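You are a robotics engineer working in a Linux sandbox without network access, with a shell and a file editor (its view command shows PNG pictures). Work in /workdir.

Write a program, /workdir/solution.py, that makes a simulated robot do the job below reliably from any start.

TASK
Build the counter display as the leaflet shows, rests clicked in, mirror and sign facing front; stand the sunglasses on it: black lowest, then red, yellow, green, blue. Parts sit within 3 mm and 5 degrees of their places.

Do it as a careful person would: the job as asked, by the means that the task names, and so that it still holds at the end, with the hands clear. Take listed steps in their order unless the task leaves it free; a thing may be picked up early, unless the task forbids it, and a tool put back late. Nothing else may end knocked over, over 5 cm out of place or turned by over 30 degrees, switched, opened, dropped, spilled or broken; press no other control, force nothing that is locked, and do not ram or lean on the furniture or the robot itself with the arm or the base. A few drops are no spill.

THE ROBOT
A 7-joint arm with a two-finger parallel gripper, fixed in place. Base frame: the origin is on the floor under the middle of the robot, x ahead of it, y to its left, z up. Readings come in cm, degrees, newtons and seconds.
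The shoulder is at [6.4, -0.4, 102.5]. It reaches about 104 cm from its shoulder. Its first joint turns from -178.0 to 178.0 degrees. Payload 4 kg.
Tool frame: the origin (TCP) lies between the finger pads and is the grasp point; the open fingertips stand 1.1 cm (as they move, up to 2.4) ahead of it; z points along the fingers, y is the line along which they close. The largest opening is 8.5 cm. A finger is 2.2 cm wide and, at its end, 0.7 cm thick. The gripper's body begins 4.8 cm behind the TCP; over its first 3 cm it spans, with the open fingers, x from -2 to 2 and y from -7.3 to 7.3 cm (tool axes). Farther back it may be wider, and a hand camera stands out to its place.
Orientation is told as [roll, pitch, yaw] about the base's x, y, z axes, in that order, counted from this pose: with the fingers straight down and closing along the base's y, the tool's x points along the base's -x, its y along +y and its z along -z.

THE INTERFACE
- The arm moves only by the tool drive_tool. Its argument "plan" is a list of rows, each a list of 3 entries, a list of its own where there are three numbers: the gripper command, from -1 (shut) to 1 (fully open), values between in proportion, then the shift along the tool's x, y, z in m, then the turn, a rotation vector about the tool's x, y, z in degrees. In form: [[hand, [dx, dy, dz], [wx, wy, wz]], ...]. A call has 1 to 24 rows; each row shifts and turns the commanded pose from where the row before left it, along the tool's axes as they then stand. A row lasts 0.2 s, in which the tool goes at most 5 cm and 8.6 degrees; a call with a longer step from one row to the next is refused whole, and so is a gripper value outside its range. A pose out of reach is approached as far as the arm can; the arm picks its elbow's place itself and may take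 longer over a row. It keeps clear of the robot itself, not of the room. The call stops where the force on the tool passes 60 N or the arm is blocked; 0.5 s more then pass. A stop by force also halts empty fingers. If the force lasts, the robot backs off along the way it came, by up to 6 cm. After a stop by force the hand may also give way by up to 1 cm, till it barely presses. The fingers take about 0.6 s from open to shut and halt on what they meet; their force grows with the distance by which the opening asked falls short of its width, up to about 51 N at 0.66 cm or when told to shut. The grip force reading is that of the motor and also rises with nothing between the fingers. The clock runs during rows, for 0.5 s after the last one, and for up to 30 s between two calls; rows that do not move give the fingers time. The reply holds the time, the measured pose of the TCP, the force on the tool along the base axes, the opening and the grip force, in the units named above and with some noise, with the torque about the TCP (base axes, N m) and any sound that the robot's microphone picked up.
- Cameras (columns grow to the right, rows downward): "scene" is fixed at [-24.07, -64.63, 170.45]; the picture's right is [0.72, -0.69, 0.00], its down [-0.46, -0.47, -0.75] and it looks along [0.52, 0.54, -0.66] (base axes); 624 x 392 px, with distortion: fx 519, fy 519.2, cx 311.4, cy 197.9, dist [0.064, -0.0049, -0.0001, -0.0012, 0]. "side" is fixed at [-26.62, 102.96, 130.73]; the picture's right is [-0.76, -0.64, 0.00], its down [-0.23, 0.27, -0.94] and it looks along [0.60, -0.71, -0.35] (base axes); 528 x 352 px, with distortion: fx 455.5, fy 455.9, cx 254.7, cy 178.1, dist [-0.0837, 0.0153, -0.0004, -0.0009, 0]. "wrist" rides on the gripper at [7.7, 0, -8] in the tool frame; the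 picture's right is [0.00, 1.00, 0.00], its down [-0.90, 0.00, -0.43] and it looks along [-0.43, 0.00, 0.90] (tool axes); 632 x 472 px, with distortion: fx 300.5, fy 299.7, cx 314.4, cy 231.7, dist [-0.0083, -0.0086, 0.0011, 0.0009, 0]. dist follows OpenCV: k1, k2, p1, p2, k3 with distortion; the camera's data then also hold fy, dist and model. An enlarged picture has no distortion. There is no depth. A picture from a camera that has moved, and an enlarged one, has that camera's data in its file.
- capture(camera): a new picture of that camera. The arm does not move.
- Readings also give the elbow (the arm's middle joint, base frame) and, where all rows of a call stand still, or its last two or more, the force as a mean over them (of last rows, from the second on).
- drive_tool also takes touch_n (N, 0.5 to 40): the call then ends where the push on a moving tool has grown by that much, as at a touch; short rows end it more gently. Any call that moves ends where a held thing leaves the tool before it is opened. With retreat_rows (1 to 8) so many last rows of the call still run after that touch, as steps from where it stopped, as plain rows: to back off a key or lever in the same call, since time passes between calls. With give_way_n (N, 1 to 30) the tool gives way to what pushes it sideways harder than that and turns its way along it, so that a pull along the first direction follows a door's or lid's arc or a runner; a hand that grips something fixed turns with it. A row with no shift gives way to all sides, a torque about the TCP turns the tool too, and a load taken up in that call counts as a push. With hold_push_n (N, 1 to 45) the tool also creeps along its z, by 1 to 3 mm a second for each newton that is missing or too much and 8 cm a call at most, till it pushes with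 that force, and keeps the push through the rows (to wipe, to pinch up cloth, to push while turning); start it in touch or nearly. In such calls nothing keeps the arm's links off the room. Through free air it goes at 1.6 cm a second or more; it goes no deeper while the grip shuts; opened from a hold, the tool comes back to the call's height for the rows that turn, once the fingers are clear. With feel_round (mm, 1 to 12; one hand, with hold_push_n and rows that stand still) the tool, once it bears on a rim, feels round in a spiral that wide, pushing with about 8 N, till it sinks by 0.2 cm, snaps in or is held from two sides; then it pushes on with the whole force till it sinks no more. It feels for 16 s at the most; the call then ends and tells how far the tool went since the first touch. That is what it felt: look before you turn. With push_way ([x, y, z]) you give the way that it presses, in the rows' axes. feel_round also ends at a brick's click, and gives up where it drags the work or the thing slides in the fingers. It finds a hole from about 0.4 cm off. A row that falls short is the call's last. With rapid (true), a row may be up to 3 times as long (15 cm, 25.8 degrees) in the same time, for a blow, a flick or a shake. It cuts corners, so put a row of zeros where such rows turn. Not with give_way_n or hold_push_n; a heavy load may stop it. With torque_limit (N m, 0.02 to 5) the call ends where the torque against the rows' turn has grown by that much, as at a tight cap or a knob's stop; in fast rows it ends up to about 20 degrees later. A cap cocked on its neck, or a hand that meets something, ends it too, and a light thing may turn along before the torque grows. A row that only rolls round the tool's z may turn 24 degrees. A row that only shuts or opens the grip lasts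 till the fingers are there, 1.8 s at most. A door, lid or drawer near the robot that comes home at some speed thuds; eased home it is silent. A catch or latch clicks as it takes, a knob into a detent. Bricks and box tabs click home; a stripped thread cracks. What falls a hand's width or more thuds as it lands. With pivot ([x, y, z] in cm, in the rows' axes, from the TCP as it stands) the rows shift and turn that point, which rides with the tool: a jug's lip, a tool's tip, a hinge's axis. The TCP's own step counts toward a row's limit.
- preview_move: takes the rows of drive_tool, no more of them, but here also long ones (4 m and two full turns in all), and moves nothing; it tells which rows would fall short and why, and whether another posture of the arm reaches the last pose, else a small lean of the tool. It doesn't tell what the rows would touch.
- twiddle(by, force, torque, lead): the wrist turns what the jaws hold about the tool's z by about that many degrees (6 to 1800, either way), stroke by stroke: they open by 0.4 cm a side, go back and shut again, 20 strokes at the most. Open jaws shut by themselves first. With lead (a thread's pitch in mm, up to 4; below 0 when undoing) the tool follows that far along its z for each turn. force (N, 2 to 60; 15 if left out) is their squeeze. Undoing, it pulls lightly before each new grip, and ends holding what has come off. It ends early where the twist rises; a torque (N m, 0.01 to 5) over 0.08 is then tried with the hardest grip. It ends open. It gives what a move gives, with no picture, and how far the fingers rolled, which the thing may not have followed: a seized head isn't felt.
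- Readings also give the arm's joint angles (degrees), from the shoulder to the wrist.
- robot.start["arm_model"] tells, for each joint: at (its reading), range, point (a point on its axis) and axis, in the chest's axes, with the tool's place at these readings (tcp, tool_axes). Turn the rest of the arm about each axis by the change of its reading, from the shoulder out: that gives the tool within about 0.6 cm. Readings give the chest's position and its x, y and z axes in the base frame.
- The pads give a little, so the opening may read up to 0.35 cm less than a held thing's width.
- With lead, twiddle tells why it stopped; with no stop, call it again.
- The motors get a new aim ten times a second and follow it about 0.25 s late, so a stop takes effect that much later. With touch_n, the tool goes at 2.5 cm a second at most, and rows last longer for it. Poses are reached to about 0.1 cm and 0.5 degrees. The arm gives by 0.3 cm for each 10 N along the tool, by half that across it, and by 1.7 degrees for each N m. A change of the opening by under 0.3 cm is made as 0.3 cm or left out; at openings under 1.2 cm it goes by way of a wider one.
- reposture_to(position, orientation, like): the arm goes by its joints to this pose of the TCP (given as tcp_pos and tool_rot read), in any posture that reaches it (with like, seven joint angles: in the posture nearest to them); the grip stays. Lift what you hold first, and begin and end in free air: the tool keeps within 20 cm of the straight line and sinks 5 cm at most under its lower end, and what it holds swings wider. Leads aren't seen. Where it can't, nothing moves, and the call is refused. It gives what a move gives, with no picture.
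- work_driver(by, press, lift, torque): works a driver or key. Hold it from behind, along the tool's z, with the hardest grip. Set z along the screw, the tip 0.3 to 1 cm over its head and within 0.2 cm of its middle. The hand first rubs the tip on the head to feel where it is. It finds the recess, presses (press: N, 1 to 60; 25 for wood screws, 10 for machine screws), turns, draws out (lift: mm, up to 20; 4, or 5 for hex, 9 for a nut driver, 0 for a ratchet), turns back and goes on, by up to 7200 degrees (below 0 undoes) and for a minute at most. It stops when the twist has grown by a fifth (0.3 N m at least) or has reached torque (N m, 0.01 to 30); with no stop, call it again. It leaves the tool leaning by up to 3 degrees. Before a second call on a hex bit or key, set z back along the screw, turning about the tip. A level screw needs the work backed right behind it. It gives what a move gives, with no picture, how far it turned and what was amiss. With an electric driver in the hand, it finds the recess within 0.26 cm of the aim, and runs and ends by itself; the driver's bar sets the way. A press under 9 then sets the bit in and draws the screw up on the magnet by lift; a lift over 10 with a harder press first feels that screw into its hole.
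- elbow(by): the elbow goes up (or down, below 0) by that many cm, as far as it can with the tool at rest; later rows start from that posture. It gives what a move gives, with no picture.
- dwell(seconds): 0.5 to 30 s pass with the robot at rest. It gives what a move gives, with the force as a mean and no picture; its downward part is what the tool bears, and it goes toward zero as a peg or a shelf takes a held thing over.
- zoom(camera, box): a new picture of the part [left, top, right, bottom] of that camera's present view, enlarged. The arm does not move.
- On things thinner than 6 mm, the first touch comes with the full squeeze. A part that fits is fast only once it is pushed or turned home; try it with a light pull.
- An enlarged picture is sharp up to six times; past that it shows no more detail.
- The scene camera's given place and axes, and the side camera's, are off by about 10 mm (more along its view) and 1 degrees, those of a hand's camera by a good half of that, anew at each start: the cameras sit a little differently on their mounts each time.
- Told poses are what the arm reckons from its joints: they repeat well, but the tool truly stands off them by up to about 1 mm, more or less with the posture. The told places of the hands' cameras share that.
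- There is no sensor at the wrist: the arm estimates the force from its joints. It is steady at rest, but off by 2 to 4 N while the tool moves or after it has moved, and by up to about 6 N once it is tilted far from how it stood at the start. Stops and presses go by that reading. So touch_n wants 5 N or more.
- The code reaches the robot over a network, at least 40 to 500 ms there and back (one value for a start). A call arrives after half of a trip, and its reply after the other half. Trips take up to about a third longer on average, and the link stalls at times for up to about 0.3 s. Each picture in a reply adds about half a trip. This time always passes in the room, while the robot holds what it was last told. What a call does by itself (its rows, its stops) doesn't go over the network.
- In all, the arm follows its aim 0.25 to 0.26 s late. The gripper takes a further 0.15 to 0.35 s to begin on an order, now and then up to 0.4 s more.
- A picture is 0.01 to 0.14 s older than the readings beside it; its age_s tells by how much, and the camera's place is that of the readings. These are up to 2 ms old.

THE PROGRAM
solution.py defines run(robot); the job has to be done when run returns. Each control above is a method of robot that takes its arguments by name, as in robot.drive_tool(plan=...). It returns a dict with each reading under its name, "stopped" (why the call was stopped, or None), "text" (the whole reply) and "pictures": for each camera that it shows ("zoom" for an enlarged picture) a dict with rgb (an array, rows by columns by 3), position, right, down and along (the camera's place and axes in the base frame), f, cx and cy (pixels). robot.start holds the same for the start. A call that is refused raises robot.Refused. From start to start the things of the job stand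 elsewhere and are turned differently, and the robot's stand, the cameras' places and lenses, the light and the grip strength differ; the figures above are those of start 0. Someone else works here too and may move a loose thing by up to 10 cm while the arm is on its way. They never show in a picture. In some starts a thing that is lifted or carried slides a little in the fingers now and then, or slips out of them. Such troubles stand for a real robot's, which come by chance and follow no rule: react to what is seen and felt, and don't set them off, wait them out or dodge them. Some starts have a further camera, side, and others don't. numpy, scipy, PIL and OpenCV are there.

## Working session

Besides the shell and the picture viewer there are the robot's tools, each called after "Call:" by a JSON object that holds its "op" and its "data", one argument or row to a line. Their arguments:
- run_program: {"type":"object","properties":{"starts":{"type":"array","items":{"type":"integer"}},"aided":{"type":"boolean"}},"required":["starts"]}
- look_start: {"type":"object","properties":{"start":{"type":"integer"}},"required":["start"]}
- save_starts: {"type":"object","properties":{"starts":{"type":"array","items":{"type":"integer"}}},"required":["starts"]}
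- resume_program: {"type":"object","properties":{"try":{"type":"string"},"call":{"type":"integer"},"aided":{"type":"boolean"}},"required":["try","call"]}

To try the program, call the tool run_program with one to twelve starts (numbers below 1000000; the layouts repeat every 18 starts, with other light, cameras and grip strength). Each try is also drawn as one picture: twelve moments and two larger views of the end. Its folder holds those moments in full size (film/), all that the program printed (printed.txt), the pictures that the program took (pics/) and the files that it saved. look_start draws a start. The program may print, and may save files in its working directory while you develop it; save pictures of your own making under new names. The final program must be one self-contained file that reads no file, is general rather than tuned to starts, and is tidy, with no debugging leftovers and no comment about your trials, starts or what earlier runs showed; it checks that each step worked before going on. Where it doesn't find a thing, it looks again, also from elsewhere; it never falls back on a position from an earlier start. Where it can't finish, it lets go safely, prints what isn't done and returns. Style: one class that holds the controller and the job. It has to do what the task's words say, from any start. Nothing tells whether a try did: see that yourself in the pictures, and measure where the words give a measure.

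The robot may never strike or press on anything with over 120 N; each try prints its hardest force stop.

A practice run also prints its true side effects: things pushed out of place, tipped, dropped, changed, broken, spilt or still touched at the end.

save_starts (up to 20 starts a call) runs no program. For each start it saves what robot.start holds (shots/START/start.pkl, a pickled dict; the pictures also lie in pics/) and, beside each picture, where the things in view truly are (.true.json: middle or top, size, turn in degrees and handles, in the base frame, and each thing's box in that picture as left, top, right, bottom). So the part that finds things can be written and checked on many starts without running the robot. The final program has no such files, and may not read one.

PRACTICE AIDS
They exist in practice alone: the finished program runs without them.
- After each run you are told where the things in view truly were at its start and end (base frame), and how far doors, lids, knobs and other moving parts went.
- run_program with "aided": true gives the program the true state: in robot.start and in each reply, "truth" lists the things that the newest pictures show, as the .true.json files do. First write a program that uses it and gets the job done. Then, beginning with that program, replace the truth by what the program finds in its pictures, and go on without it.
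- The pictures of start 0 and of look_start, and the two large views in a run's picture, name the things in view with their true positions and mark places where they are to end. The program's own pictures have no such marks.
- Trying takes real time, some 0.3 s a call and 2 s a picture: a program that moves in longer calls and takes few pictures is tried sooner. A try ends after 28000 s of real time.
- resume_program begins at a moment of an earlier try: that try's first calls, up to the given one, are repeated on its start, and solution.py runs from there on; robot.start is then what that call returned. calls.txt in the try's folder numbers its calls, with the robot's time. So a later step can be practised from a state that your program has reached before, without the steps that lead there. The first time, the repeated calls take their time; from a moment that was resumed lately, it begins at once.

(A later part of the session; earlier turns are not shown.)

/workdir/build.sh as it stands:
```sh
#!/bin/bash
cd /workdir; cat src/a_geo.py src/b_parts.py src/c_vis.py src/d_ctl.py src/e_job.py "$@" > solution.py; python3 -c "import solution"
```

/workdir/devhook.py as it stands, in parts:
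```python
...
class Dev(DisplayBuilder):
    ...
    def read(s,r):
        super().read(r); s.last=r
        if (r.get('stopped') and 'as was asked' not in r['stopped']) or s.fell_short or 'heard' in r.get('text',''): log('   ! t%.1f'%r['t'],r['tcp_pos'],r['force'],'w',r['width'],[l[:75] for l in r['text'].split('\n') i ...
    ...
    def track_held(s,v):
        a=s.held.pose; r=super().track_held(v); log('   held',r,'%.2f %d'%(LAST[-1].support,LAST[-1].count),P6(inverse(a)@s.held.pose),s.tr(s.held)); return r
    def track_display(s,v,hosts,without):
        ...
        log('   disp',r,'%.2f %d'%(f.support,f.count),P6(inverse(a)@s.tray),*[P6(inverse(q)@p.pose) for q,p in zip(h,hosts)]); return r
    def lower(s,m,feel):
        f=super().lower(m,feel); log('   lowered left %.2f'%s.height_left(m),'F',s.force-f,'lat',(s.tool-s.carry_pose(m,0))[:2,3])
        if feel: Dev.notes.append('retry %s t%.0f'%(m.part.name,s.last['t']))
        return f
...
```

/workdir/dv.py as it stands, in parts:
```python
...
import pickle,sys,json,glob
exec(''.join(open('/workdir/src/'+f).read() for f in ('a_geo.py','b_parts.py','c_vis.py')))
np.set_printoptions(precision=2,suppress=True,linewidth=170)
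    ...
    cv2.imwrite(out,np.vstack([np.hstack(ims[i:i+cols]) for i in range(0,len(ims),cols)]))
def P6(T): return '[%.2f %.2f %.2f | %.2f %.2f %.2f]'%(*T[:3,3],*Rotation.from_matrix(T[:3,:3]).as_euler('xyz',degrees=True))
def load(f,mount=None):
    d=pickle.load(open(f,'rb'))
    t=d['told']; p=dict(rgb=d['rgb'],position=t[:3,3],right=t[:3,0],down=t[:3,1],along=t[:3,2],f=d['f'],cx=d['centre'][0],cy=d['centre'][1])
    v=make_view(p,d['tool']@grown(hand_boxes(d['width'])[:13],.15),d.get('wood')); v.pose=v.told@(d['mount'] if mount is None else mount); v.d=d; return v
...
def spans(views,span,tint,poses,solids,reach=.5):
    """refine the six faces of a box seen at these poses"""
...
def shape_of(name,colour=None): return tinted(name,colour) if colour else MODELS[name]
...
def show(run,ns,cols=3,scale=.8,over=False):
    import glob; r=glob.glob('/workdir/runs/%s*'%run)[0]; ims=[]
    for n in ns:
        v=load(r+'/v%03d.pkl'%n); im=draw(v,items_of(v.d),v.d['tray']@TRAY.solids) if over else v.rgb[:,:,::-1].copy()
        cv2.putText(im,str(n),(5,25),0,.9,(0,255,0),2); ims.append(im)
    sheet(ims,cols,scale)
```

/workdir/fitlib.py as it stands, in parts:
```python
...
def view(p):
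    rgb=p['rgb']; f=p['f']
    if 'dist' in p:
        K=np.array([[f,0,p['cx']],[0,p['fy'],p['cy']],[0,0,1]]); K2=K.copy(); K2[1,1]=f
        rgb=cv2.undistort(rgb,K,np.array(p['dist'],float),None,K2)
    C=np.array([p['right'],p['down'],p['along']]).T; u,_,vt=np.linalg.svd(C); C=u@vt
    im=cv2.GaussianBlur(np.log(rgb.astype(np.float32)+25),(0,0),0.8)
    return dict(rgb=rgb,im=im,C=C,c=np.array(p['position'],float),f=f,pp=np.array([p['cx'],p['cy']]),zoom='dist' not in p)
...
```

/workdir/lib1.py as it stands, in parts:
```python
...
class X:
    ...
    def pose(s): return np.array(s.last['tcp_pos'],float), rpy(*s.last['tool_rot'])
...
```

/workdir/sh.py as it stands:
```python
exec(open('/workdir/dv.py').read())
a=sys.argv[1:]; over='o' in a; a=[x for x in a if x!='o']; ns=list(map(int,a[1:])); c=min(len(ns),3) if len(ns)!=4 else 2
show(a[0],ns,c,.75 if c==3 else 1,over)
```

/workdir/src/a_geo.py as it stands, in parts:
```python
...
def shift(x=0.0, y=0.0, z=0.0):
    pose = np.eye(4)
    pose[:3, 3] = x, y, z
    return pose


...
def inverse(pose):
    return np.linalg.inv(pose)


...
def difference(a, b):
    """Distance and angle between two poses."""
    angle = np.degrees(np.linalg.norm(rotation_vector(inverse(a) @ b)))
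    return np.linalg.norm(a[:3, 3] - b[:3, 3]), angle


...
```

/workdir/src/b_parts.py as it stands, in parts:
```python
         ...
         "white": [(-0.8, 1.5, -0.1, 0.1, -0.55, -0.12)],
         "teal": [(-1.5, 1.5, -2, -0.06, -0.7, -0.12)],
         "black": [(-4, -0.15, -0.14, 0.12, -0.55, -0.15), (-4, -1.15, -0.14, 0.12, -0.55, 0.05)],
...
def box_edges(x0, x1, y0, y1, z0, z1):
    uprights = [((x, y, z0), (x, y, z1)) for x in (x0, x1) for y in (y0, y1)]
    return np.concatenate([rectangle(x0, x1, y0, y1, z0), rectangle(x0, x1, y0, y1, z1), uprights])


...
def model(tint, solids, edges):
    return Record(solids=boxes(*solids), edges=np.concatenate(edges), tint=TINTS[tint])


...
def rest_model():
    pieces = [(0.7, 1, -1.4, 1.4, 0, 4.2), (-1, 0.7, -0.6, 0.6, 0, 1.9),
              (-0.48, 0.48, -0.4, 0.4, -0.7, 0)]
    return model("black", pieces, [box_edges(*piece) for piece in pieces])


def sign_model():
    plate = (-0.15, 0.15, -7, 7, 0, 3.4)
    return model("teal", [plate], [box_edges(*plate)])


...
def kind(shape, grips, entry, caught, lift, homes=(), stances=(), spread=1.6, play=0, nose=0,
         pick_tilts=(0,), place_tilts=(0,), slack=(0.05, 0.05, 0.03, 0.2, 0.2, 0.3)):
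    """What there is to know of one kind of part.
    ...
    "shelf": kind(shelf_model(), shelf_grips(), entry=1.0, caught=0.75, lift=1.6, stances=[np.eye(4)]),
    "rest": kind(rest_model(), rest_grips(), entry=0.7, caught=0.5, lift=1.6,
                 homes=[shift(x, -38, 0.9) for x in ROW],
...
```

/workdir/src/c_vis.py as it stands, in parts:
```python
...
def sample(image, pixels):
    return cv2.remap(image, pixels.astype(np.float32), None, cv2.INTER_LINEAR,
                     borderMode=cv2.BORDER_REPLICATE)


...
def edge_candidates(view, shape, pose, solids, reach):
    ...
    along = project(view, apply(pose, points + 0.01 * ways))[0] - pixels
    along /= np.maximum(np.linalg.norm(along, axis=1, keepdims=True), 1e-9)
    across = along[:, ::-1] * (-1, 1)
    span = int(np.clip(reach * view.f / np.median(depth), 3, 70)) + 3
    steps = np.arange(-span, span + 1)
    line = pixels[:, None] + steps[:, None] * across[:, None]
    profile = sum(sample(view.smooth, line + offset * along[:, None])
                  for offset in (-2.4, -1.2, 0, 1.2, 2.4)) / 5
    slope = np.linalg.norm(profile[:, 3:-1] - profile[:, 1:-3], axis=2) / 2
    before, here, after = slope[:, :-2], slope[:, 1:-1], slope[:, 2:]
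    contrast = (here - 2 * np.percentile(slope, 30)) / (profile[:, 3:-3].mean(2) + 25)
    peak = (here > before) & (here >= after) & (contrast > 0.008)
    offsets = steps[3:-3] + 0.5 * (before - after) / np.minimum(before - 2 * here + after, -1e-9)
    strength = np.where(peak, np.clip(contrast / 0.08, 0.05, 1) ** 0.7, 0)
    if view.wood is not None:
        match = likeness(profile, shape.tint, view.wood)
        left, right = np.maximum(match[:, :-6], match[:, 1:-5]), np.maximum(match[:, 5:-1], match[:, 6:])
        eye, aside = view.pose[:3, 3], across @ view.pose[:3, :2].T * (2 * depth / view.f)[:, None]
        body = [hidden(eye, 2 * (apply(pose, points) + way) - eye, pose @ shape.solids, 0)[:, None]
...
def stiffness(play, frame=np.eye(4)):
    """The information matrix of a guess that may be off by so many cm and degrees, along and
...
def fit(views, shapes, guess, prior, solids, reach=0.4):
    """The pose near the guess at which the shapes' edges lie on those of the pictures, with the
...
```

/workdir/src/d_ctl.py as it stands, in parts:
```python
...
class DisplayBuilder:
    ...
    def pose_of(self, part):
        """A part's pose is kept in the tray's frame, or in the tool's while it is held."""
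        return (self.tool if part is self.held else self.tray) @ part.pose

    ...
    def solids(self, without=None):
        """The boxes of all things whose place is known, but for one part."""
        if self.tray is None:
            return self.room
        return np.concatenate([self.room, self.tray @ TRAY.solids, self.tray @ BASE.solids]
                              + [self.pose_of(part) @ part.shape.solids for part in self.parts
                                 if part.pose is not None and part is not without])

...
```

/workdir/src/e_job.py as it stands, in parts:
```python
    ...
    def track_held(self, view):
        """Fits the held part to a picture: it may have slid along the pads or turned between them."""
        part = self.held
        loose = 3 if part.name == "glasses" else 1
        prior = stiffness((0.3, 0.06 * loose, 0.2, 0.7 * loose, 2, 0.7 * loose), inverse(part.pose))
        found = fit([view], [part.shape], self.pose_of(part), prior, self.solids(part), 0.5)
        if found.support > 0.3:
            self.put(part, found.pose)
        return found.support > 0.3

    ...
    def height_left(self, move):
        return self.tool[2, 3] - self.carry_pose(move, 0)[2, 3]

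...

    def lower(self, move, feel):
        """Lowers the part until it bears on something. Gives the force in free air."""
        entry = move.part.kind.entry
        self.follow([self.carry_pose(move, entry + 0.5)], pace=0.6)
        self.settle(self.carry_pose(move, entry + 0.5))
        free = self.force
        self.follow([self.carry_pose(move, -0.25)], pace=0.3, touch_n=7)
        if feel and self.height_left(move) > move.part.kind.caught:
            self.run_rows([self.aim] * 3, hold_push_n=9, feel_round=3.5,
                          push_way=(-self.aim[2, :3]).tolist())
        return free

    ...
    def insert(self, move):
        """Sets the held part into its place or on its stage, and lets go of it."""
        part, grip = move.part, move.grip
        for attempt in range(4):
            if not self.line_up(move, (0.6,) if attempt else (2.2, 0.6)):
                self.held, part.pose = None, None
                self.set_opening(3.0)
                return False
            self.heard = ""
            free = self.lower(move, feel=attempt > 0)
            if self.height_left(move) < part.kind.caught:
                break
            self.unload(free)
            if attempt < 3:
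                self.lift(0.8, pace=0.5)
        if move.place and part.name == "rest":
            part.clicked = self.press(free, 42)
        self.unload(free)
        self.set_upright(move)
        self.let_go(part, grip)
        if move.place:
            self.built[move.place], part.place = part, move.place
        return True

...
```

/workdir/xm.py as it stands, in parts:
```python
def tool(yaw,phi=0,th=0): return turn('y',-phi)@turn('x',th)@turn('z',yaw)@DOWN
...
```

```bash
cd /workdir && grep -v stock runs/016_start0/log.txt | cut -c1-190 | sed -n '8,30p;36,52p'; echo ....; grep -v stock runs/016_start0/log.txt | cut -c1-190 | sed -n '/MOVE.*rest., 0/,$p' | grep -v "^   v" | head -90
```

```text
felt [50.23 7.55 75.56 | 0.0 0.0 0.1] [50.23 7.55 74.95 | 0.0 0.0 0.1] [0.14 -0.01 0.03 | 0.1 0.2 0.1]
tray [50.34 7.57 74.95 | 0.0 0.0 0.0] mount [0.06 -0.07 0.65 | 0.1 0.3 0.1] wood [ 4.98 -0.02  0.4 ] True
MOVE t46.5 ('side', 0) from [-0.22 13.68 0.18 | 0.1 -0.1 -0.0] grip 0.6 [3.8 0.  9.6] dir [ 0.  0. -1.] cam [-1.  0.  0.] tilts 0 0 cost 0.3  0.0s
   v8 t54 c23 q [  7  40 -30  81  21  65 140] w 2.61
   seen True 0.73 228 [0.14 0.01 0.02 | 0.1 0.0 0.1] TRUE[-0.13 -0.02 -0.15] y-90 t0
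   picked True w 0.61 F [-0.5  0.7 -2.9]
   v9 t63 c30 q [  0  40 -31  85  22  62 145] w 0.61
   held True 0.63 168 [-0.03 0.05 0.05 | -0.0 0.2 -0.1] TRUE[-0.15 -0.04 -0.2 ] y-90 t0
   disp True 0.73 248 [0.05 -0.07 0.04 | 0.0 0.0 0.1]
   v10 t65 c32 q [  0  40 -30  87  23  58 144] w 0.61
   held True 0.65 172 [-0.00 -0.05 0.09 | -0.0 -0.1 0.1] TRUE[-0.09  0.02 -0.29] y-90 t0
   disp True 0.76 265 [-0.03 -0.01 0.03 | 0.0 0.0 0.0]
   lowered left 0.19 F [-0.6  0.8  2.9] lat [ 0.01 -0.02]
   v11 t76 c40 q [  0  39 -31  83  22  64 145] w 1.8
   disp True 0.76 290 [-0.02 0.02 -0.01 | 0.0 0.0 0.0]
   seated True 0.69 199 [0.03 0.02 0.17 | 0.1 -0.2 -0.1] 0.65 198 [0.08 0.02 0.94 | 0.1 -0.5 -0.1] TRUE[-0.13 -0.02 -0.1 ] y-90 t0
MOVE t75.5 ('side', 1) from [-0.22 -13.69 0.13 | -0.1 0.1 -0.0] grip 0.6 [3.8 0.  9.6] dir [ 0.  0. -1.] cam [-1.  0.  0.] tilts 0 0 cost 4.0  0.0s
   v12 t79 c42 q [-31  37 -38  90  24  62 167] w 2.61
   seen True 0.65 199 [0.05 -0.01 0.01 | 0.0 -0.0 -0.1] TRUE[-0.12 -0.03 -0.14] y-90 t0
   picked True w 0.61 F [ 0.2  0.4 -2.8]
   v13 t86 c47 q [-23  39 -37  90  26  61 159] w 0.61
   held True 0.62 174 [-0.01 0.02 0.08 | -0.0 0.1 -0.0] TRUE[-0.15  0.03 -0.26] y-90 t0
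   disp True 0.84 206 [0.02 0.01 0.00 | 0.0 0.0 -0.1]
   disp True 0.82 274 [0.01 0.03 0.00 | 0.0 0.0 0.0]
   seated True 0.69 195 [-0.01 -0.02 0.12 | -0.1 -0.2 -0.1] 0.65 195 [0.15 -0.01 0.87 | -0.0 -1.3 -0.1] TRUE[-0.16 -0.03 -0.12] y-90 t0
MOVE t96.2 ('shelf', 0) from [8.50 27.97 0.07 | -0.0 -0.0 -0.0] grip 3 [0.   0.   0.22] dir [ 0.  0. -1.] cam [-0. -1.  0.] tilts 0 0 cost 0.0  0.1s
   v16 t107 c58 q [  43   56   22   59  -20   68 -113] w 4.61
   seen True 0.65 0.47 239 [0.03 0.18 -0.04 | -0.1 0.1 -0.0] TRUE[-0.09 -0.18 -0.2 ] y-90 t0
   picked True w 2.99 F [-1.  -0.2 -1.9]
   v17 t119 c65 q [ 31  26  25 121 -17  37 -84] w 2.99
   held True 0.76 251 [0.13 -0.10 -0.01 | 0.1 -0.4 0.0] TRUE[-0.15 -0.17 -0.11] y-90 t0
   disp True 0.67 328 [0.10 0.12 -0.05 | 0.0 0.0 -0.1] [-0.01 -0.00 -0.00 | 0.0 -0.0 0.0] [-0.06 0.00 -0.00 | -0.0 -0.0 0.0]
   v18 t121 c67 q [ 30  28  24 122 -20  34 -83] w 2.99
   held True 0.78 252 [-0.03 0.02 -0.03 | 0.1 0.1 -0.0] TRUE[-0.19 -0.14 -0.08] y-90 t1
   disp True 0.63 361 [0.02 0.02 0.01 | 0.0 0.0 0.0] [-0.05 0.00 -0.00 | -0.0 -0.0 -0.0] [-0.02 -0.00 0.00 | 0.0 0.0 -0.0]
   lowered left -0.02 F [0.4 0.6 2.8] lat [-0.01 -0.04]
   v19 t132 c75 q [ 33  23  27 120 -16  40 -86] w 4.23
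   disp True 0.73 437 [0.00 -0.03 0.01 | 0.0 0.0 0.0] [-0.04 0.00 0.00 | -0.0 -0.0 -0.0] [0.00 -0.00 0.00 | -0.0 0.0 0.0]
   seated True 0.85 229 [0.03 -0.05 -0.02 | 0.1 -0.1 -0.0] 0.81 233 [0.01 -0.02 0.20 | 0.0 1.0 -0.0] TRUE[-0.12 -0.11 -0.15] y-90 t0
MOVE t131.6 ('shelf', 1) from [-9.50 27.97 0.08 | -0.0 -0.0 0.1] grip 3 [0.   0.   0.22] dir [ 0.  0. -1.] cam [-0. -1.  0.] tilts 0 0 cost 0.0  0.0s
....
MOVE t240.0 ('rest', 0) from [-14.99 -37.95 0.90 | -0.0 0.0 0.1] grip 1.2 [-0.72  0.    0.85] dir [ 0.  0. -1.] cam [ 1. -0.  0.] tilts 0 0 cost 0.0  0.1s
   seen True 0.61 198 [-0.04 -0.09 -0.01 | 0.0 -0.0 0.1] TRUE[-0.09 -0.05 -0.07] y-90 t0
   picked True w 1.19 F [ 1.8 -0.1 -0.9]
   held True 0.46 83 [-0.12 0.04 0.02 | 0.1 0.1 0.1] TRUE[ 0.02  0.02 -0.07] y-90 t2
   disp True 0.72 782 [-0.04 0.00 -0.03 | 0.0 0.0 0.2] [-0.01 -0.01 -0.00 | 0.0 -0.0 0.1]
   held True 0.71 118 [-0.03 0.00 -0.04 | -0.2 0.2 -0.1] TRUE[ 0.06 -0.01 -0.05] y-90 t2
   disp True 0.69 692 [-0.00 0.03 0.02 | 0.0 0.0 0.1] [-0.01 0.00 -0.00 | 0.0 -0.0 0.0]
   lowered left 0.46 F [ 0.7 -0.2  1.6] lat [-0.05  0.01]
   ! t264.6 [39.86, 7.48, 82.37] [-7.1, -1.5, 31.8] w 1.19 ['heard: snap']
   press True F [-7.9 -2.4 31.9] dz -0.55
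   disp True 0.71 895 [0.02 -0.01 -0.04 | 0.0 0.0 -0.2] [-0.00 0.00 -0.00 | 0.0 -0.0 0.0]
   seated True 0.62 124 [-0.09 -0.00 -0.05 | -0.1 0.9 -0.0] 0.44 153 [0.00 -0.00 0.35 | -0.1 -0.8 -0.1] TRUE[-0.   -0.08 -0.03] y-90 t0
MOVE t271.7 ('rest', 1) from [-8.98 -37.95 0.89 | -0.0 -0.0 0.0] grip 1.2 [-0.72  0.    0.85] dir [ 0.  0. -1.] cam [ 1. -0.  0.] tilts 0 0 cost 0.0  0.1s
   seen True 0.63 201 [-0.06 -0.09 -0.01 | 0.0 0.0 0.1] TRUE[-0.06 -0.08 -0.02] y-90 t0
   picked True w 1.19 F [ 1.5  0.3 -0.5]
   held True 0.55 83 [-0.12 0.06 -0.04 | 0.2 0.7 0.1] TRUE[ 0.06 -0.06 -0.05] y-90 t0
   disp True 0.70 869 [-0.00 -0.02 0.04 | 0.0 0.0 -0.1] [-0.00 -0.01 0.00 | 0.0 -0.0 -0.0]
   held True 0.76 117 [-0.02 -0.01 -0.00 | -0.1 0.0 -0.1] TRUE[ 0.12 -0.08 -0.02] y-90 t1
   disp True 0.67 808 [0.00 -0.01 0.00 | 0.0 0.0 0.0] [-0.00 0.00 -0.00 | 0.0 -0.0 -0.0]
   lowered left 0.54 F [-0.1 -0.7  0.7] lat [ 0.06 -0.02]
   held True 0.76 117 [-0.01 -0.01 -0.01 | -0.1 -0.1 -0.0] TRUE[ 0.13 -0.08  0.03] y-90 t1
   disp True 0.67 807 [-0.01 -0.00 -0.01 | 0.0 0.0 -0.0] [-0.00 0.01 -0.00 | 0.0 -0.0 0.0]
   ! t304.9 [44.46, 7.52, 85.18] [0.1, -0.5, 1.4] w 1.19 ['stopped in row 4: it sank and bears again, or is held from two sides; the c']
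   lowered left -0.01 F [-0.2 -0.4  2.5] lat [-0.27  0.01]
   ! t307.2 [44.52, 7.55, 85.03] [-5.0, -1.8, 25.7] w 1.19 ['heard: snap']
   press True F [-5.3 -1.7 26.8] dz -0.15
   disp True 0.57 871 [-0.04 0.04 0.04 | 0.0 0.0 0.1] [-0.04 0.00 -0.00 | -0.0 -0.0 -0.0]
   seated True 0.68 121 [0.02 0.02 -0.18 | 0.1 -1.0 -0.0] 0.42 153 [0.25 0.03 0.28 | -0.3 -0.8 0.3] TRUE[-0.03  0.   -0.1 ] y-90 t0
MOVE t314.4 ('rest', 2) from [-2.98 -37.94 0.89 | -0.0 -0.1 -0.0] grip 1.2 [-0.72  0.    0.85] dir [ 0.  0. -1.] cam [ 1. -0.  0.] tilts 0 0 cost 0.0  0.0s
   seen True 0.60 198 [-0.02 -0.10 -0.01 | 0.0 0.0 0.2] TRUE[-2.16 38.03  5.92] y-90 t0
   picked True w 1.19 F [ 0.1  0.5 -0.7]
   held True 0.53 94 [-0.10 0.04 -0.02 | -0.0 0.3 0.1] TRUE[-4.82 -0.05 -5.8 ] y-90 t0
   disp True 0.73 885 [0.03 -0.01 -0.02 | 0.0 0.0 -0.1] [-0.00 -0.01 -0.00 | -0.0 -0.0 -0.0]
   held True 0.71 135 [-0.01 0.01 -0.03 | -0.3 0.0 -0.1] TRUE[-4.9   0.   -4.17] y-90 t0
   disp True 0.69 869 [-0.02 0.01 -0.02 | 0.0 0.0 0.0] [-0.01 0.00 -0.01 | 0.0 -0.0 -0.0]
   lowered left 0.46 F [ 0.  -0.3  1.2] lat [0.01 0.02]
   ! t339.8 [49.52, 7.53, 87.69] [-3.4, -0.3, 27.5] w 1.19 ['heard: snap']
   press True F [-4.2 -1.1 27. ] dz -0.94
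   disp True 0.67 966 [0.04 -0.02 -0.01 | 0.0 0.0 0.0] [-0.02 0.00 -0.00 | 0.0 -0.0 -0.0]
   seated True 0.71 121 [0.02 0.01 -0.17 | -0.1 -1.0 -0.0] 0.48 151 [0.25 0.05 0.29 | -0.1 -0.9 0.3] TRUE[-4.81  0.01 -2.86] y-90 t0
MOVE t347.4 ('rest', 3) from [3.03 -37.97 0.87 | -0.0 -0.1 0.0] grip 1.2 [-0.72  0.    0.85] dir [ 0.  0. -1.] cam [ 1. -0.  0.] tilts 0 0 cost 0.0  0.0s
   seen True 0.66 201 [-0.11 -0.05 -0.02 | 0.0 0.0 0.0] TRUE[-8.01 38.02  5.99] y-90 t0
   picked True w 1.19 F [-0.2  0.  -0.9]
   held True 0.66 85 [-0.04 0.04 0.02 | 0.1 -0.7 0.0] TRUE[-9.65 -0.03 -8.59] y-90 t0
   disp True 0.71 911 [0.02 0.02 0.01 | 0.0 0.0 -0.0] [-0.02 0.00 -0.01 | 0.0 -0.0 0.1]
   held True 0.69 117 [-0.05 0.01 -0.00 | -0.0 0.0 -0.0] TRUE[-9.59 -0.07 -6.99] y-90 t0
   disp True 0.64 898 [-0.02 -0.01 0.04 | 0.0 0.0 0.0] [-0.01 -0.00 -0.01 | 0.0 -0.0 -0.0]
   lowered left 0.53 F [ 0.3 -0.7  1.7] lat [0.06 0.06]
   held True 0.76 117 [-0.01 0.02 -0.07 | 0.0 1.2 0.0] TRUE[-9.56  0.03 -6.98] y-90 t0
   disp True 0.67 837 [0.03 0.02 0.03 | 0.0 0.0 -0.0] [-0.01 0.00 -0.01 | 0.0 -0.0 0.0]
   lowered left 0.39 F [-0.2  0.5  0.9] lat [-0.    0.03]
   press False F [-13.2  -1.1  40.6] dz -0.26
   ! t397.9 [54.42, 7.63, 91.64] [-7.0, -1.5, 34.2] w 0.0 ['heard: snap']
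   press True F [-7.4 -1.6 32.7] dz -0.15
   disp True 0.69 1010 [0.06 0.02 -0.02 | 0.0 0.0 -0.0] [0.01 -0.00 -0.01 | 0.0 -0.0 0.0]
   seated True 0.59 120 [0.01 0.01 -0.18 | -0.0 -0.9 0.1] 0.42 151 [0.05 0.01 0.23 | 0.0 0.2 0.1] TRUE[-9.67 -0.05 -5.71] y-90 t0
MOVE t401.7 ('rest', 4) from [9.03 -37.97 0.86 | -0.0 -0.0 -0.7] grip 1.2 [-0.72  0.    0.85] dir [ 0.  0. -1.] cam [ 1. -0.  0.] tilts 0 0 cost 0.0  0.0s
   seen True 0.64 198 [-0.07 -0.06 -0.01 | 0.0 0.0 0.8] TRUE[-14.09  37.99   5.93] y-90 t0
   picked True w 1.19 F [ 0.9  0.  -0.8]
   held True 0.67 85 [-0.10 0.03 0.02 | 0.1 -0.4 0.1] TRUE[-14.38  -0.13 -11.26] y-90 t0
   disp True 0.71 824 [-0.00 0.01 0.01 | 0.0 0.0 -0.1] [-0.01 -0.00 -0.01 | 0.0 -0.0 0.0]
   held True 0.73 116 [-0.02 0.04 -0.01 | 0.1 -0.0 0.1] TRUE[-14.51   0.03  -9.87] y-90 t0
   disp True 0.69 705 [-0.01 -0.00 -0.00 | 0.0 0.0 0.0] [-0.00 0.00 -0.01 | 0.0 -0.0 -0.0]
   lowered left 0.04 F [-1.5  1.8  5.8] lat [-0.01  0.03]
   ! t425.8 [59.18, 7.6, 93.59] [-6.2, 0.6, 24.0] w 1.19 ['heard: snap']
   press True F [-6.6  1.  23.3] dz -0.10
   disp True 0.67 822 [-0.01 -0.02 0.00 | 0.0 0.0 0.0] [-0.00 -0.00 -0.01 | -0.0 -0.0 -0.1]
   seated True 0.59 120 [0.01 0.03 -0.18 | -0.0 -0.8 0.2] 0.47 150 [0.02 0.03 0.17 | 0.0 1.2 -0.1] TRUE[-14.42  -0.    -8.52] y-90 t0
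MOVE t434.7 ('sign', 0) from [14.18 27.94 0.10 | -0.0 -0.2 -0.0] grip 0.3 [0.   2.34 2.67] dir [ 0.   -0.21 -0.98] cam [ 0.  1. -0.] tilts 9 0 cost 10.8  0.1s
   seen True 0.62 132 [-0.16 0.00 0.00 | 0.0 -0.1 0.4] TRUE[ 0.23 -0.04 -0.18] y-90 t0
   picked True w 0.29 F [ 0.2  0.6 -1. ]
   held False 0.18 70 [0.00 0.00 0.00 | -0.0 0.0 -0.0] TRUE[-0.03 -0.03 -0.19] y-90 t2
   disp True 0.56 632 [0.03 -0.16 -0.05 | 0.0 0.0 0.1]
   held False 0.19 80 [0.00 0.00 0.00 | -0.0 0.0 -0.0] TRUE[ 0.    0.03 -0.25] y-90 t2
   disp True 0.56 626 [0.02 -0.00 0.01 | 0.0 0.0 -0.0]
   lowered left 0.17 F [-1.3 -0.2 -0.1] lat [ 0.   -0.01]
   disp True 0.61 365 [0.04 0.01 -0.04 | 0.0 0.0 -0.1]
   seated False 0.23 111 [-0.02 -0.01 0.01 | 0.0 0.3 0.6] 0.20 117 [-0.01 0.02 0.77 | 0.0 0.5 0.6] TRUE[-0.06 -0.02 -0.1 ] y-90 t0
NO MOVE ('sign', 0)
NO MOVE ('sign', 0)
NO MOVE ('sign', 0)
```

View /workdir/runs/016_start0/film.png

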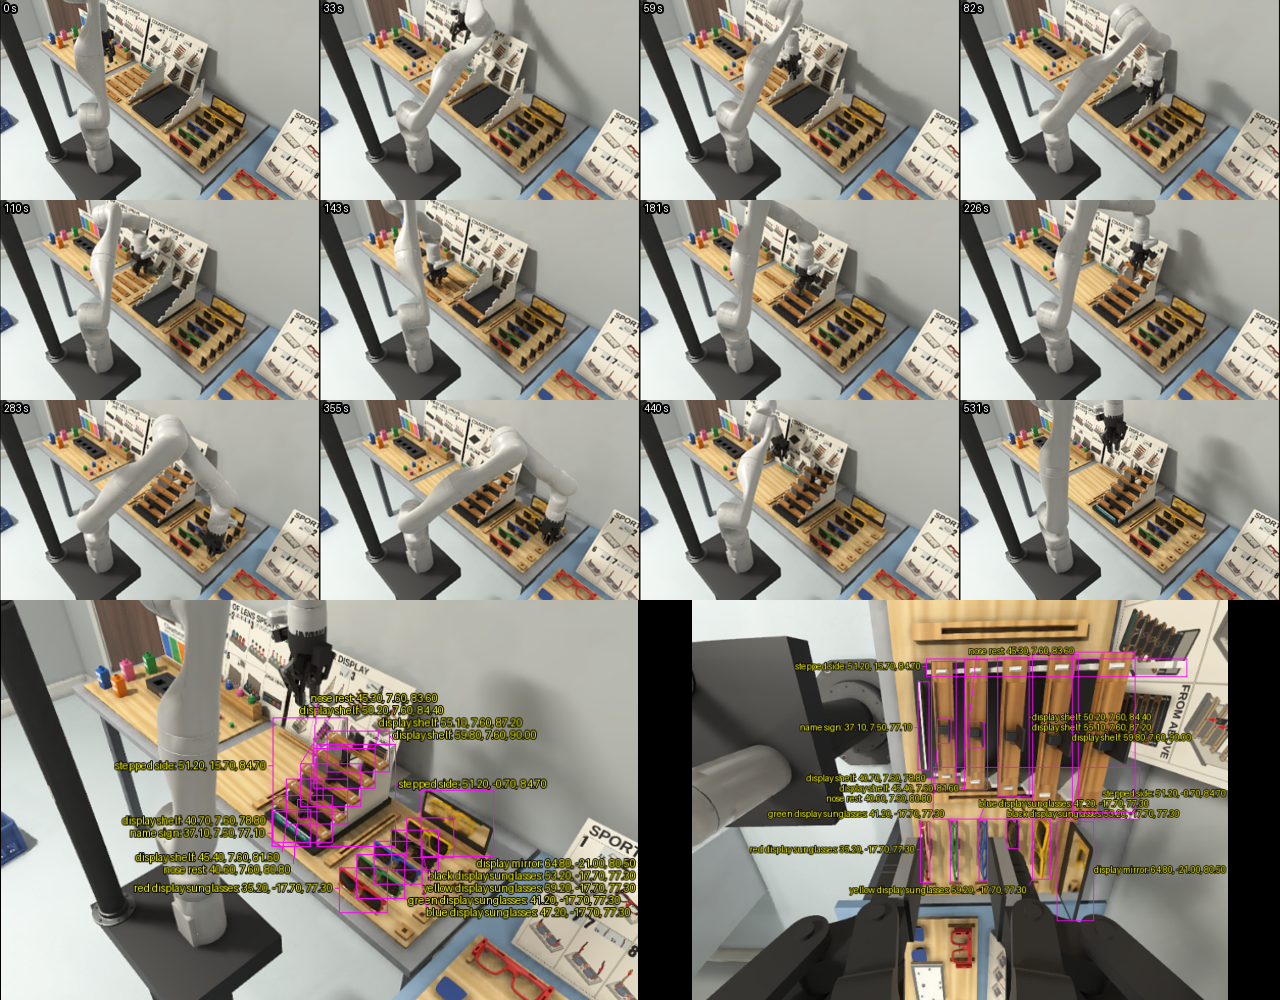

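```bash
cd /workdir && grep -v stock runs/016_start0/log.txt | cut -c1-190 | sed -n '/MOVE.*rest., 0/,$p' | grep "^   v" | cut -c1-20 | tr '\n' ' '; python3 sh.py 016 37 38 39 58 59 61 o
```

```text
   v36 t245 c150 q [    v37 t255 c155 q [    v38 t256 c157 q [    v39 t272 c169 q [    v40 t275 c171 q [    v41 t287 c178 q [    v42 t289 c180 q [    v43 t296 c187 q [    v44 t314 c199 q [    v45 t319 c201 q [    v46 t329 c206 q [    v47 t330 c208 q [    v48 t347 c222 q [    v49 t352 c224 q [    v50 t362 c229 q [    v51 t364 c231 q [    v52 t371 c238 q [    v53 t402 c262 q [    v54 t406 c264 q [    v55 t417 c269 q [    v56 t418 c271 q [    v57 t435 c284 q [    v58 t440 c286 q [    v59 t453 c293 q [    v60 t454 c295 q [    v61 t463 c301 q [    v62 t472 c304 q [    v63 t475 c306 q [    v64 t479 c308 q [    v65 t485 c311 q [    v66 t492 c314 q [    v67 t496 c316 q [    v68 t503 c319 q [    v69 t506 c321 q [    v70 t511 c323 q [    v71 t516 c325 q [    v72 t522 c328 q [    v73 t526 c330 q [ 
```

View /workdir/v/a.png

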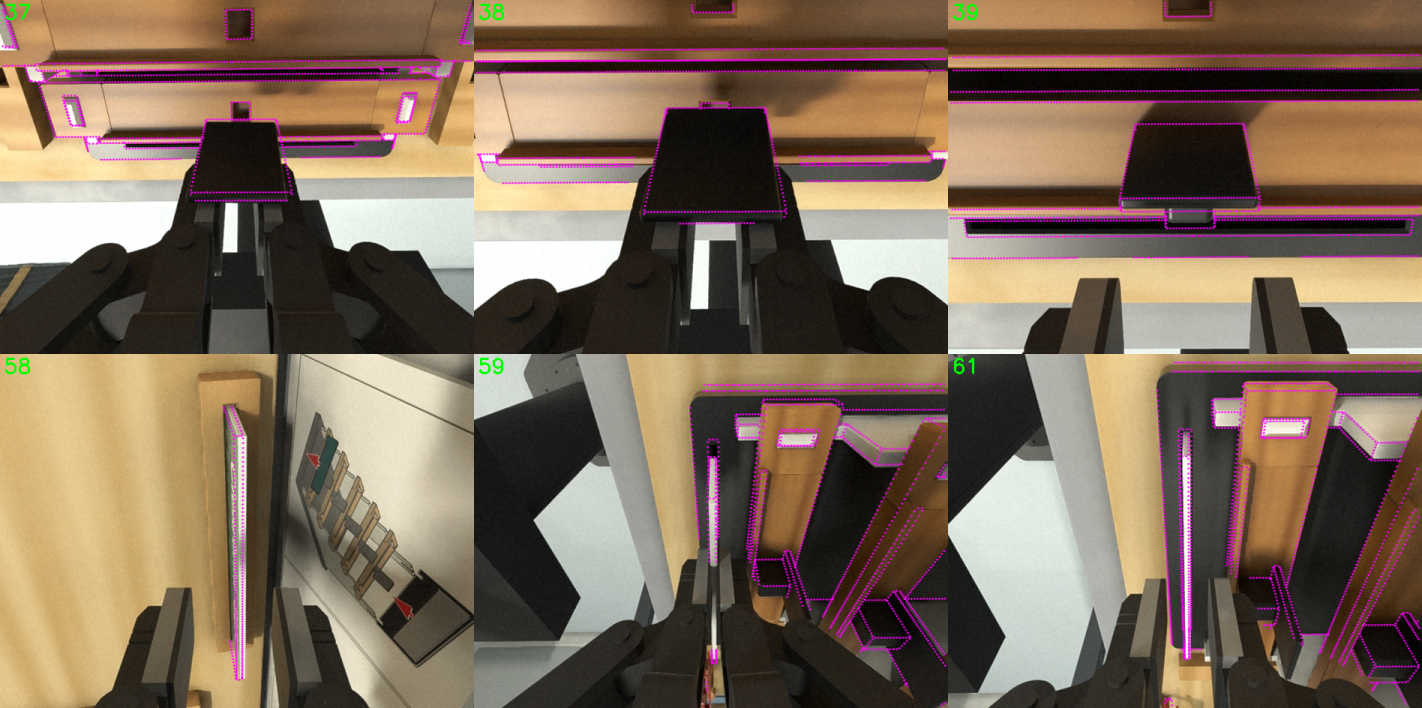

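```bash
cd /workdir && cat > t2.py <<'E'
exec(open('dv.py').read())
r='runs/016_start0/'
def parts(d): return [Record(name=n,shape=shape_of(n,c),pose=None if p is None else (d['tool'] if h else d['tray'])@p,place=pl,held=h) for n,c,p,pl,h in d['parts']]
for gamma in (1,1.5,2.2):
  print('gamma',gamma)
  for n,k in((39,0),(44,1),(48,2),(53,3),(57,4)):
    v=load(r+'v%03d.pkl'%n); P=parts(v.d)
    raw=v.smooth
    v.lin=cv2.GaussianBlur((255*(v.rgb/255.)**gamma).astype(np.float32),(0,0),.8)
    src=open('src/c_vis.py').read().replace('slope = np.linalg.norm(profile[:, 3:-1] - profile[:, 1:-3], axis=2) / 2','lin=sum(sample(view.lin, line + offset * along[:, None]) for offset in (-2.4, -1.2, 0, 1.2, 2.4)) / 5\n    slope = np.linalg.norm(lin[:, 3:-1] - lin[:, 1:-3], axis=2) / 2').replace('(profile[:, 3:-3].mean(2) + 25)','(lin[:, 3:-3].mean(2) + 25/gamma**2)')
    exec(src)
    sh=[p for p in P if p.place==('shelf',k)][0]; re=[p for p in P if p.place==('rest',k)][0]
    S=lambda w:np.concatenate([p.pose@p.shape.solids for p in P if p is not w and p.pose is not None])
    f=fit([v],[sh.shape],sh.pose,stiffness((.2,.2,.05,.1,.1,.3)),S(sh),.3); seat=f.pose@shift(-.1,0,.9)
    g=fit([v],[re.shape],seat,stiffness((.3,.3,.3,2,2,2)),S(re),.3)
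    print(n,'%.2f %.2f'%(f.support,g.support),P6(inverse(sh.pose)@f.pose),P6(inverse(seat)@g.pose),'f%.0f'%v.f)
v=load(r+'v048.pkl'); a=cv2.resize(v.rgb[100:340,180:500,::-1],None,fx=2,fy=2,interpolation=cv2.INTER_CUBIC); a=(255*(a/255.)**.6).astype(np.uint8)
v=load(r+'v036.pkl'); b=cv2.resize(v.rgb[100:340,160:480,::-1],None,fx=2,fy=2,interpolation=cv2.INTER_CUBIC); b=(255*(b/255.)**.6).astype(np.uint8)
cv2.imwrite('v/a.png',np.hstack([a,b]))
E
python3 t2.py
```

```text
gamma 1
39 0.67 0.64 [0.03 -0.00 -0.02 | -0.00 -0.00 -0.12] [-0.10 0.02 -0.08 | -0.18 0.87 -0.08] f871
44 0.72 0.71 [-0.10 0.00 -0.01 | 0.00 0.00 0.02] [0.01 0.05 -0.20 | -0.02 -1.00 -0.05] f860
48 0.78 0.72 [0.02 -0.00 -0.01 | 0.00 -0.00 -0.01] [0.00 -0.01 -0.20 | -0.00 -1.00 -0.03] f850
53 0.77 0.60 [0.07 -0.00 -0.02 | 0.00 -0.00 0.00] [-0.01 0.02 -0.22 | -0.02 -0.94 0.06] f849
57 0.79 0.62 [-0.01 -0.00 -0.02 | -0.00 -0.00 -0.06] [-0.01 0.01 -0.21 | 0.04 -0.85 0.13] f850
gamma 1.5
39 0.66 0.61 [0.03 -0.00 -0.02 | -0.00 -0.00 -0.12] [-0.09 0.02 -0.08 | -0.14 0.82 -0.07] f871
44 0.73 0.69 [-0.10 0.00 -0.00 | 0.00 0.00 0.02] [0.01 0.05 -0.21 | 0.05 -1.04 -0.06] f860
48 0.78 0.70 [0.02 -0.00 -0.01 | 0.00 -0.00 -0.01] [0.01 -0.01 -0.20 | 0.07 -1.04 -0.04] f850
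53 0.78 0.57 [0.07 -0.00 -0.02 | 0.00 -0.00 0.00] [-0.00 0.02 -0.21 | -0.01 -0.99 0.07] f849
57 0.81 0.60 [-0.01 -0.00 -0.02 | -0.00 -0.00 -0.06] [-0.00 0.01 -0.21 | 0.07 -0.88 0.09] f850
gamma 2.2
39 0.61 0.45 [0.03 -0.00 -0.02 | -0.00 -0.00 -0.11] [0.01 0.02 -0.15 | -0.14 -0.71 0.00] f871
44 0.72 0.55 [-0.10 0.00 -0.00 | 0.00 -0.00 0.03] [0.01 0.05 -0.19 | 0.04 -0.99 -0.04] f860
48 0.77 0.57 [0.02 -0.00 -0.01 | 0.00 -0.00 -0.01] [0.01 -0.01 -0.20 | 0.08 -1.04 0.03] f850
53 0.73 0.56 [0.07 -0.00 -0.02 | 0.00 -0.00 0.00] [0.00 0.03 -0.20 | -0.00 -0.94 0.08] f849
57 0.81 0.61 [-0.02 -0.00 -0.01 | -0.00 -0.00 -0.05] [0.01 0.01 -0.20 | -0.01 -0.92 0.12] f850
```

View /workdir/v/a.png

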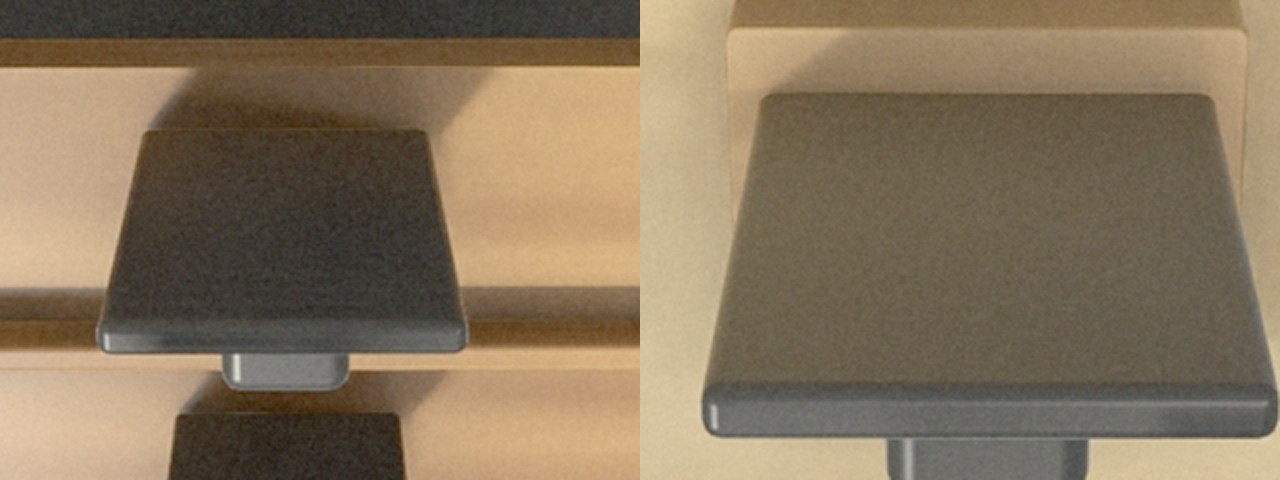

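```bash
cd /workdir && cat > t2.py <<'E'
exec(open('dv.py').read())
r='runs/016_start0/'
def parts(d): return [Record(name=n,shape=shape_of(n,c),pose=None if p is None else (d['tool'] if h else d['tray'])@p,place=pl,held=h) for n,c,p,pl,h in d['parts']]
def rest(pl,bl):
    pieces=[(0.7, 1, -1.4, 1.4, 0, 4.2), (-1, 0.7, -0.6, 0.6, 0, 1.9),(-0.48, 0.48, -0.4, 0.4, -0.7, 0)]
    return model("black", pieces, [box_edges(*p) for p in (pl,bl,pieces[2])])
for n,k in((39,0),(44,1),(48,2),(53,3),(57,4)):
    v=load(r+'v%03d.pkl'%n); P=parts(v.d)
    sh=[p for p in P if p.place==('shelf',k)][0]; re=[p for p in P if p.place==('rest',k)][0]
    S=lambda w:np.concatenate([p.pose@p.shape.solids for p in P if p is not w and p.pose is not None])
    seat=sh.pose@shift(-.1,0,.9)
    print(n,*spans([v],(0.7,1,-1.4,1.4,0,4.2),'black',[seat],S(re),.2))
for n,x in((36,-15),(40,-9),(45,-3),(49,3),(54,9)):
    v=load(r+'v%03d.pkl'%n); P=parts(v.d); re=min([p for p in P if p.name=='rest'],key=lambda p:difference(p.pose,v.d['tray']@shift(x,-38,.9))[0])
    print(n,*spans([v],(0.7,1,-1.4,1.4,0,4.2),'black',[re.pose],S(re),.2))
E
python3 t2.py
```

```text
39 [ 0.75  1.   -1.36  1.4  -0.    4.17] [20. 25. 11. 10.  0. 11.]
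44 [ 0.67  0.93 -1.34  1.41  0.01  4.24] [20. 25. 12. 12.  0. 11.]
48 [ 0.74  1.   -1.39  1.37  0.    4.17] [20. 25. 15. 11.  0. 11.]
53 [ 0.79  1.   -1.37  1.41 -0.03  4.19] [19. 32. 16. 16.  2. 11.]
57 [ 0.75  0.93 -1.38  1.41 -0.02  4.23] [19. 34. 17. 31.  3. 11.]
36 [ 0.69  0.91 -1.48  1.3   0.02  4.23] [33. 61. 22. 10.  3. 17.]
40 [ 0.66  0.92 -1.47  1.31  0.03  4.22] [32. 56. 25. 11.  3. 18.]
45 [ 0.69  0.95 -1.48  1.29  0.02  4.2 ] [32. 48. 25. 10.  2. 17.]
49 [ 0.63  0.89 -1.43  1.34  0.04  4.23] [33. 51. 26. 15.  2. 17.]
54 [ 0.66  0.92 -1.44  1.33  0.03  4.22] [32. 52. 26. 13.  2. 17.]
```

```bash
cd /workdir && cat > ed.py <<'E'
def sub(f,a,b,n=1):
    f='/workdir/src/'+{'a':'a_geo','b':'b_parts','c':'c_vis','d':'d_ctl','e':'e_job'}[f]+'.py' if len(f)==1 else f
    s=open(f).read(); assert s.count(a)>=1,(f,a); open(f,'w').write(s.replace(a,b,n))
def between(f,a,b,new):
    f='/workdir/src/'+{'a':'a_geo','b':'b_parts','c':'c_vis','d':'d_ctl','e':'e_job'}[f]+'.py' if len(f)==1 else f
    s=open(f).read(); i=s.index(a); j=s.index(b,i+1); open(f,'w').write(s[:i]+new+s[j:])
E
python3 - <<'E'
from ed import *
sub('b','''"teal": [(-1.5, 1.5, -2, -0.06, -0.7, -0.12)],''','''"white and teal": [(-1.5, 1.5, -2, 0.1, -0.7, -0.12)],''')
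sub('b','model("teal"','model("white and teal"')
sub('b','''    return model("black", pieces, [box_edges(*piece) for piece in pieces])''','''    rounding = np.tile((0.018, -0.018), 3)
    return model("black", pieces, [box_edges(*piece + rounding) for piece in pieces])''')
sub('b','entry=0.7, caught=0.5,','entry=0.7, caught=0.2,')
between('e','        loose = 3 if part.name','        if found.support > 0.3:','''        give = 3 if part.name == "glasses" else 1
        firm, slid = (fit([view], [part.shape], self.pose_of(part), stiffness(
            (slide, 0.06 * give, slide / 2, 0.7 * give, twisting, 0.7 * give), inverse(part.pose)),
            self.solids(part), reach) for slide, twisting, reach in ((0.07, 1, 0.3), (0.6, 5, 1.0)))
        found = slid if slid.support > firm.support + 0.05 else firm
''')
sub('e','def lower(self, move, feel):','def lower(self, move):')
sub('e','if feel and self.height_left(move) > move','if self.height_left(move) > move')
sub('e','self.lower(move, feel=attempt > 0)','self.lower(move)')
sub('devhook.py','''def lower(s,m,feel):
        f=super().lower(m,feel);''','''def lower(s,m):
        f=super().lower(m);''')
sub('devhook.py',"if feel: Dev.notes.append(","if s.height_left(m)>m.part.kind.caught: Dev.notes.append(")
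sub('devhook.py',"'%.2f %d'%(LAST[-1].support,LAST[-1].count),P6(inverse(a)@s.held.pose)","'%.2f %.2f %d'%(LAST[-2].support,LAST[-1].support,LAST[-1].count),P6(inverse(a)@s.held.pose),'slid',P6(inverse(s.tool@a)@LAST[-1].pose)")
E
./build.sh devhook.py; rm -f log.txt
```

```text
(no output)
```

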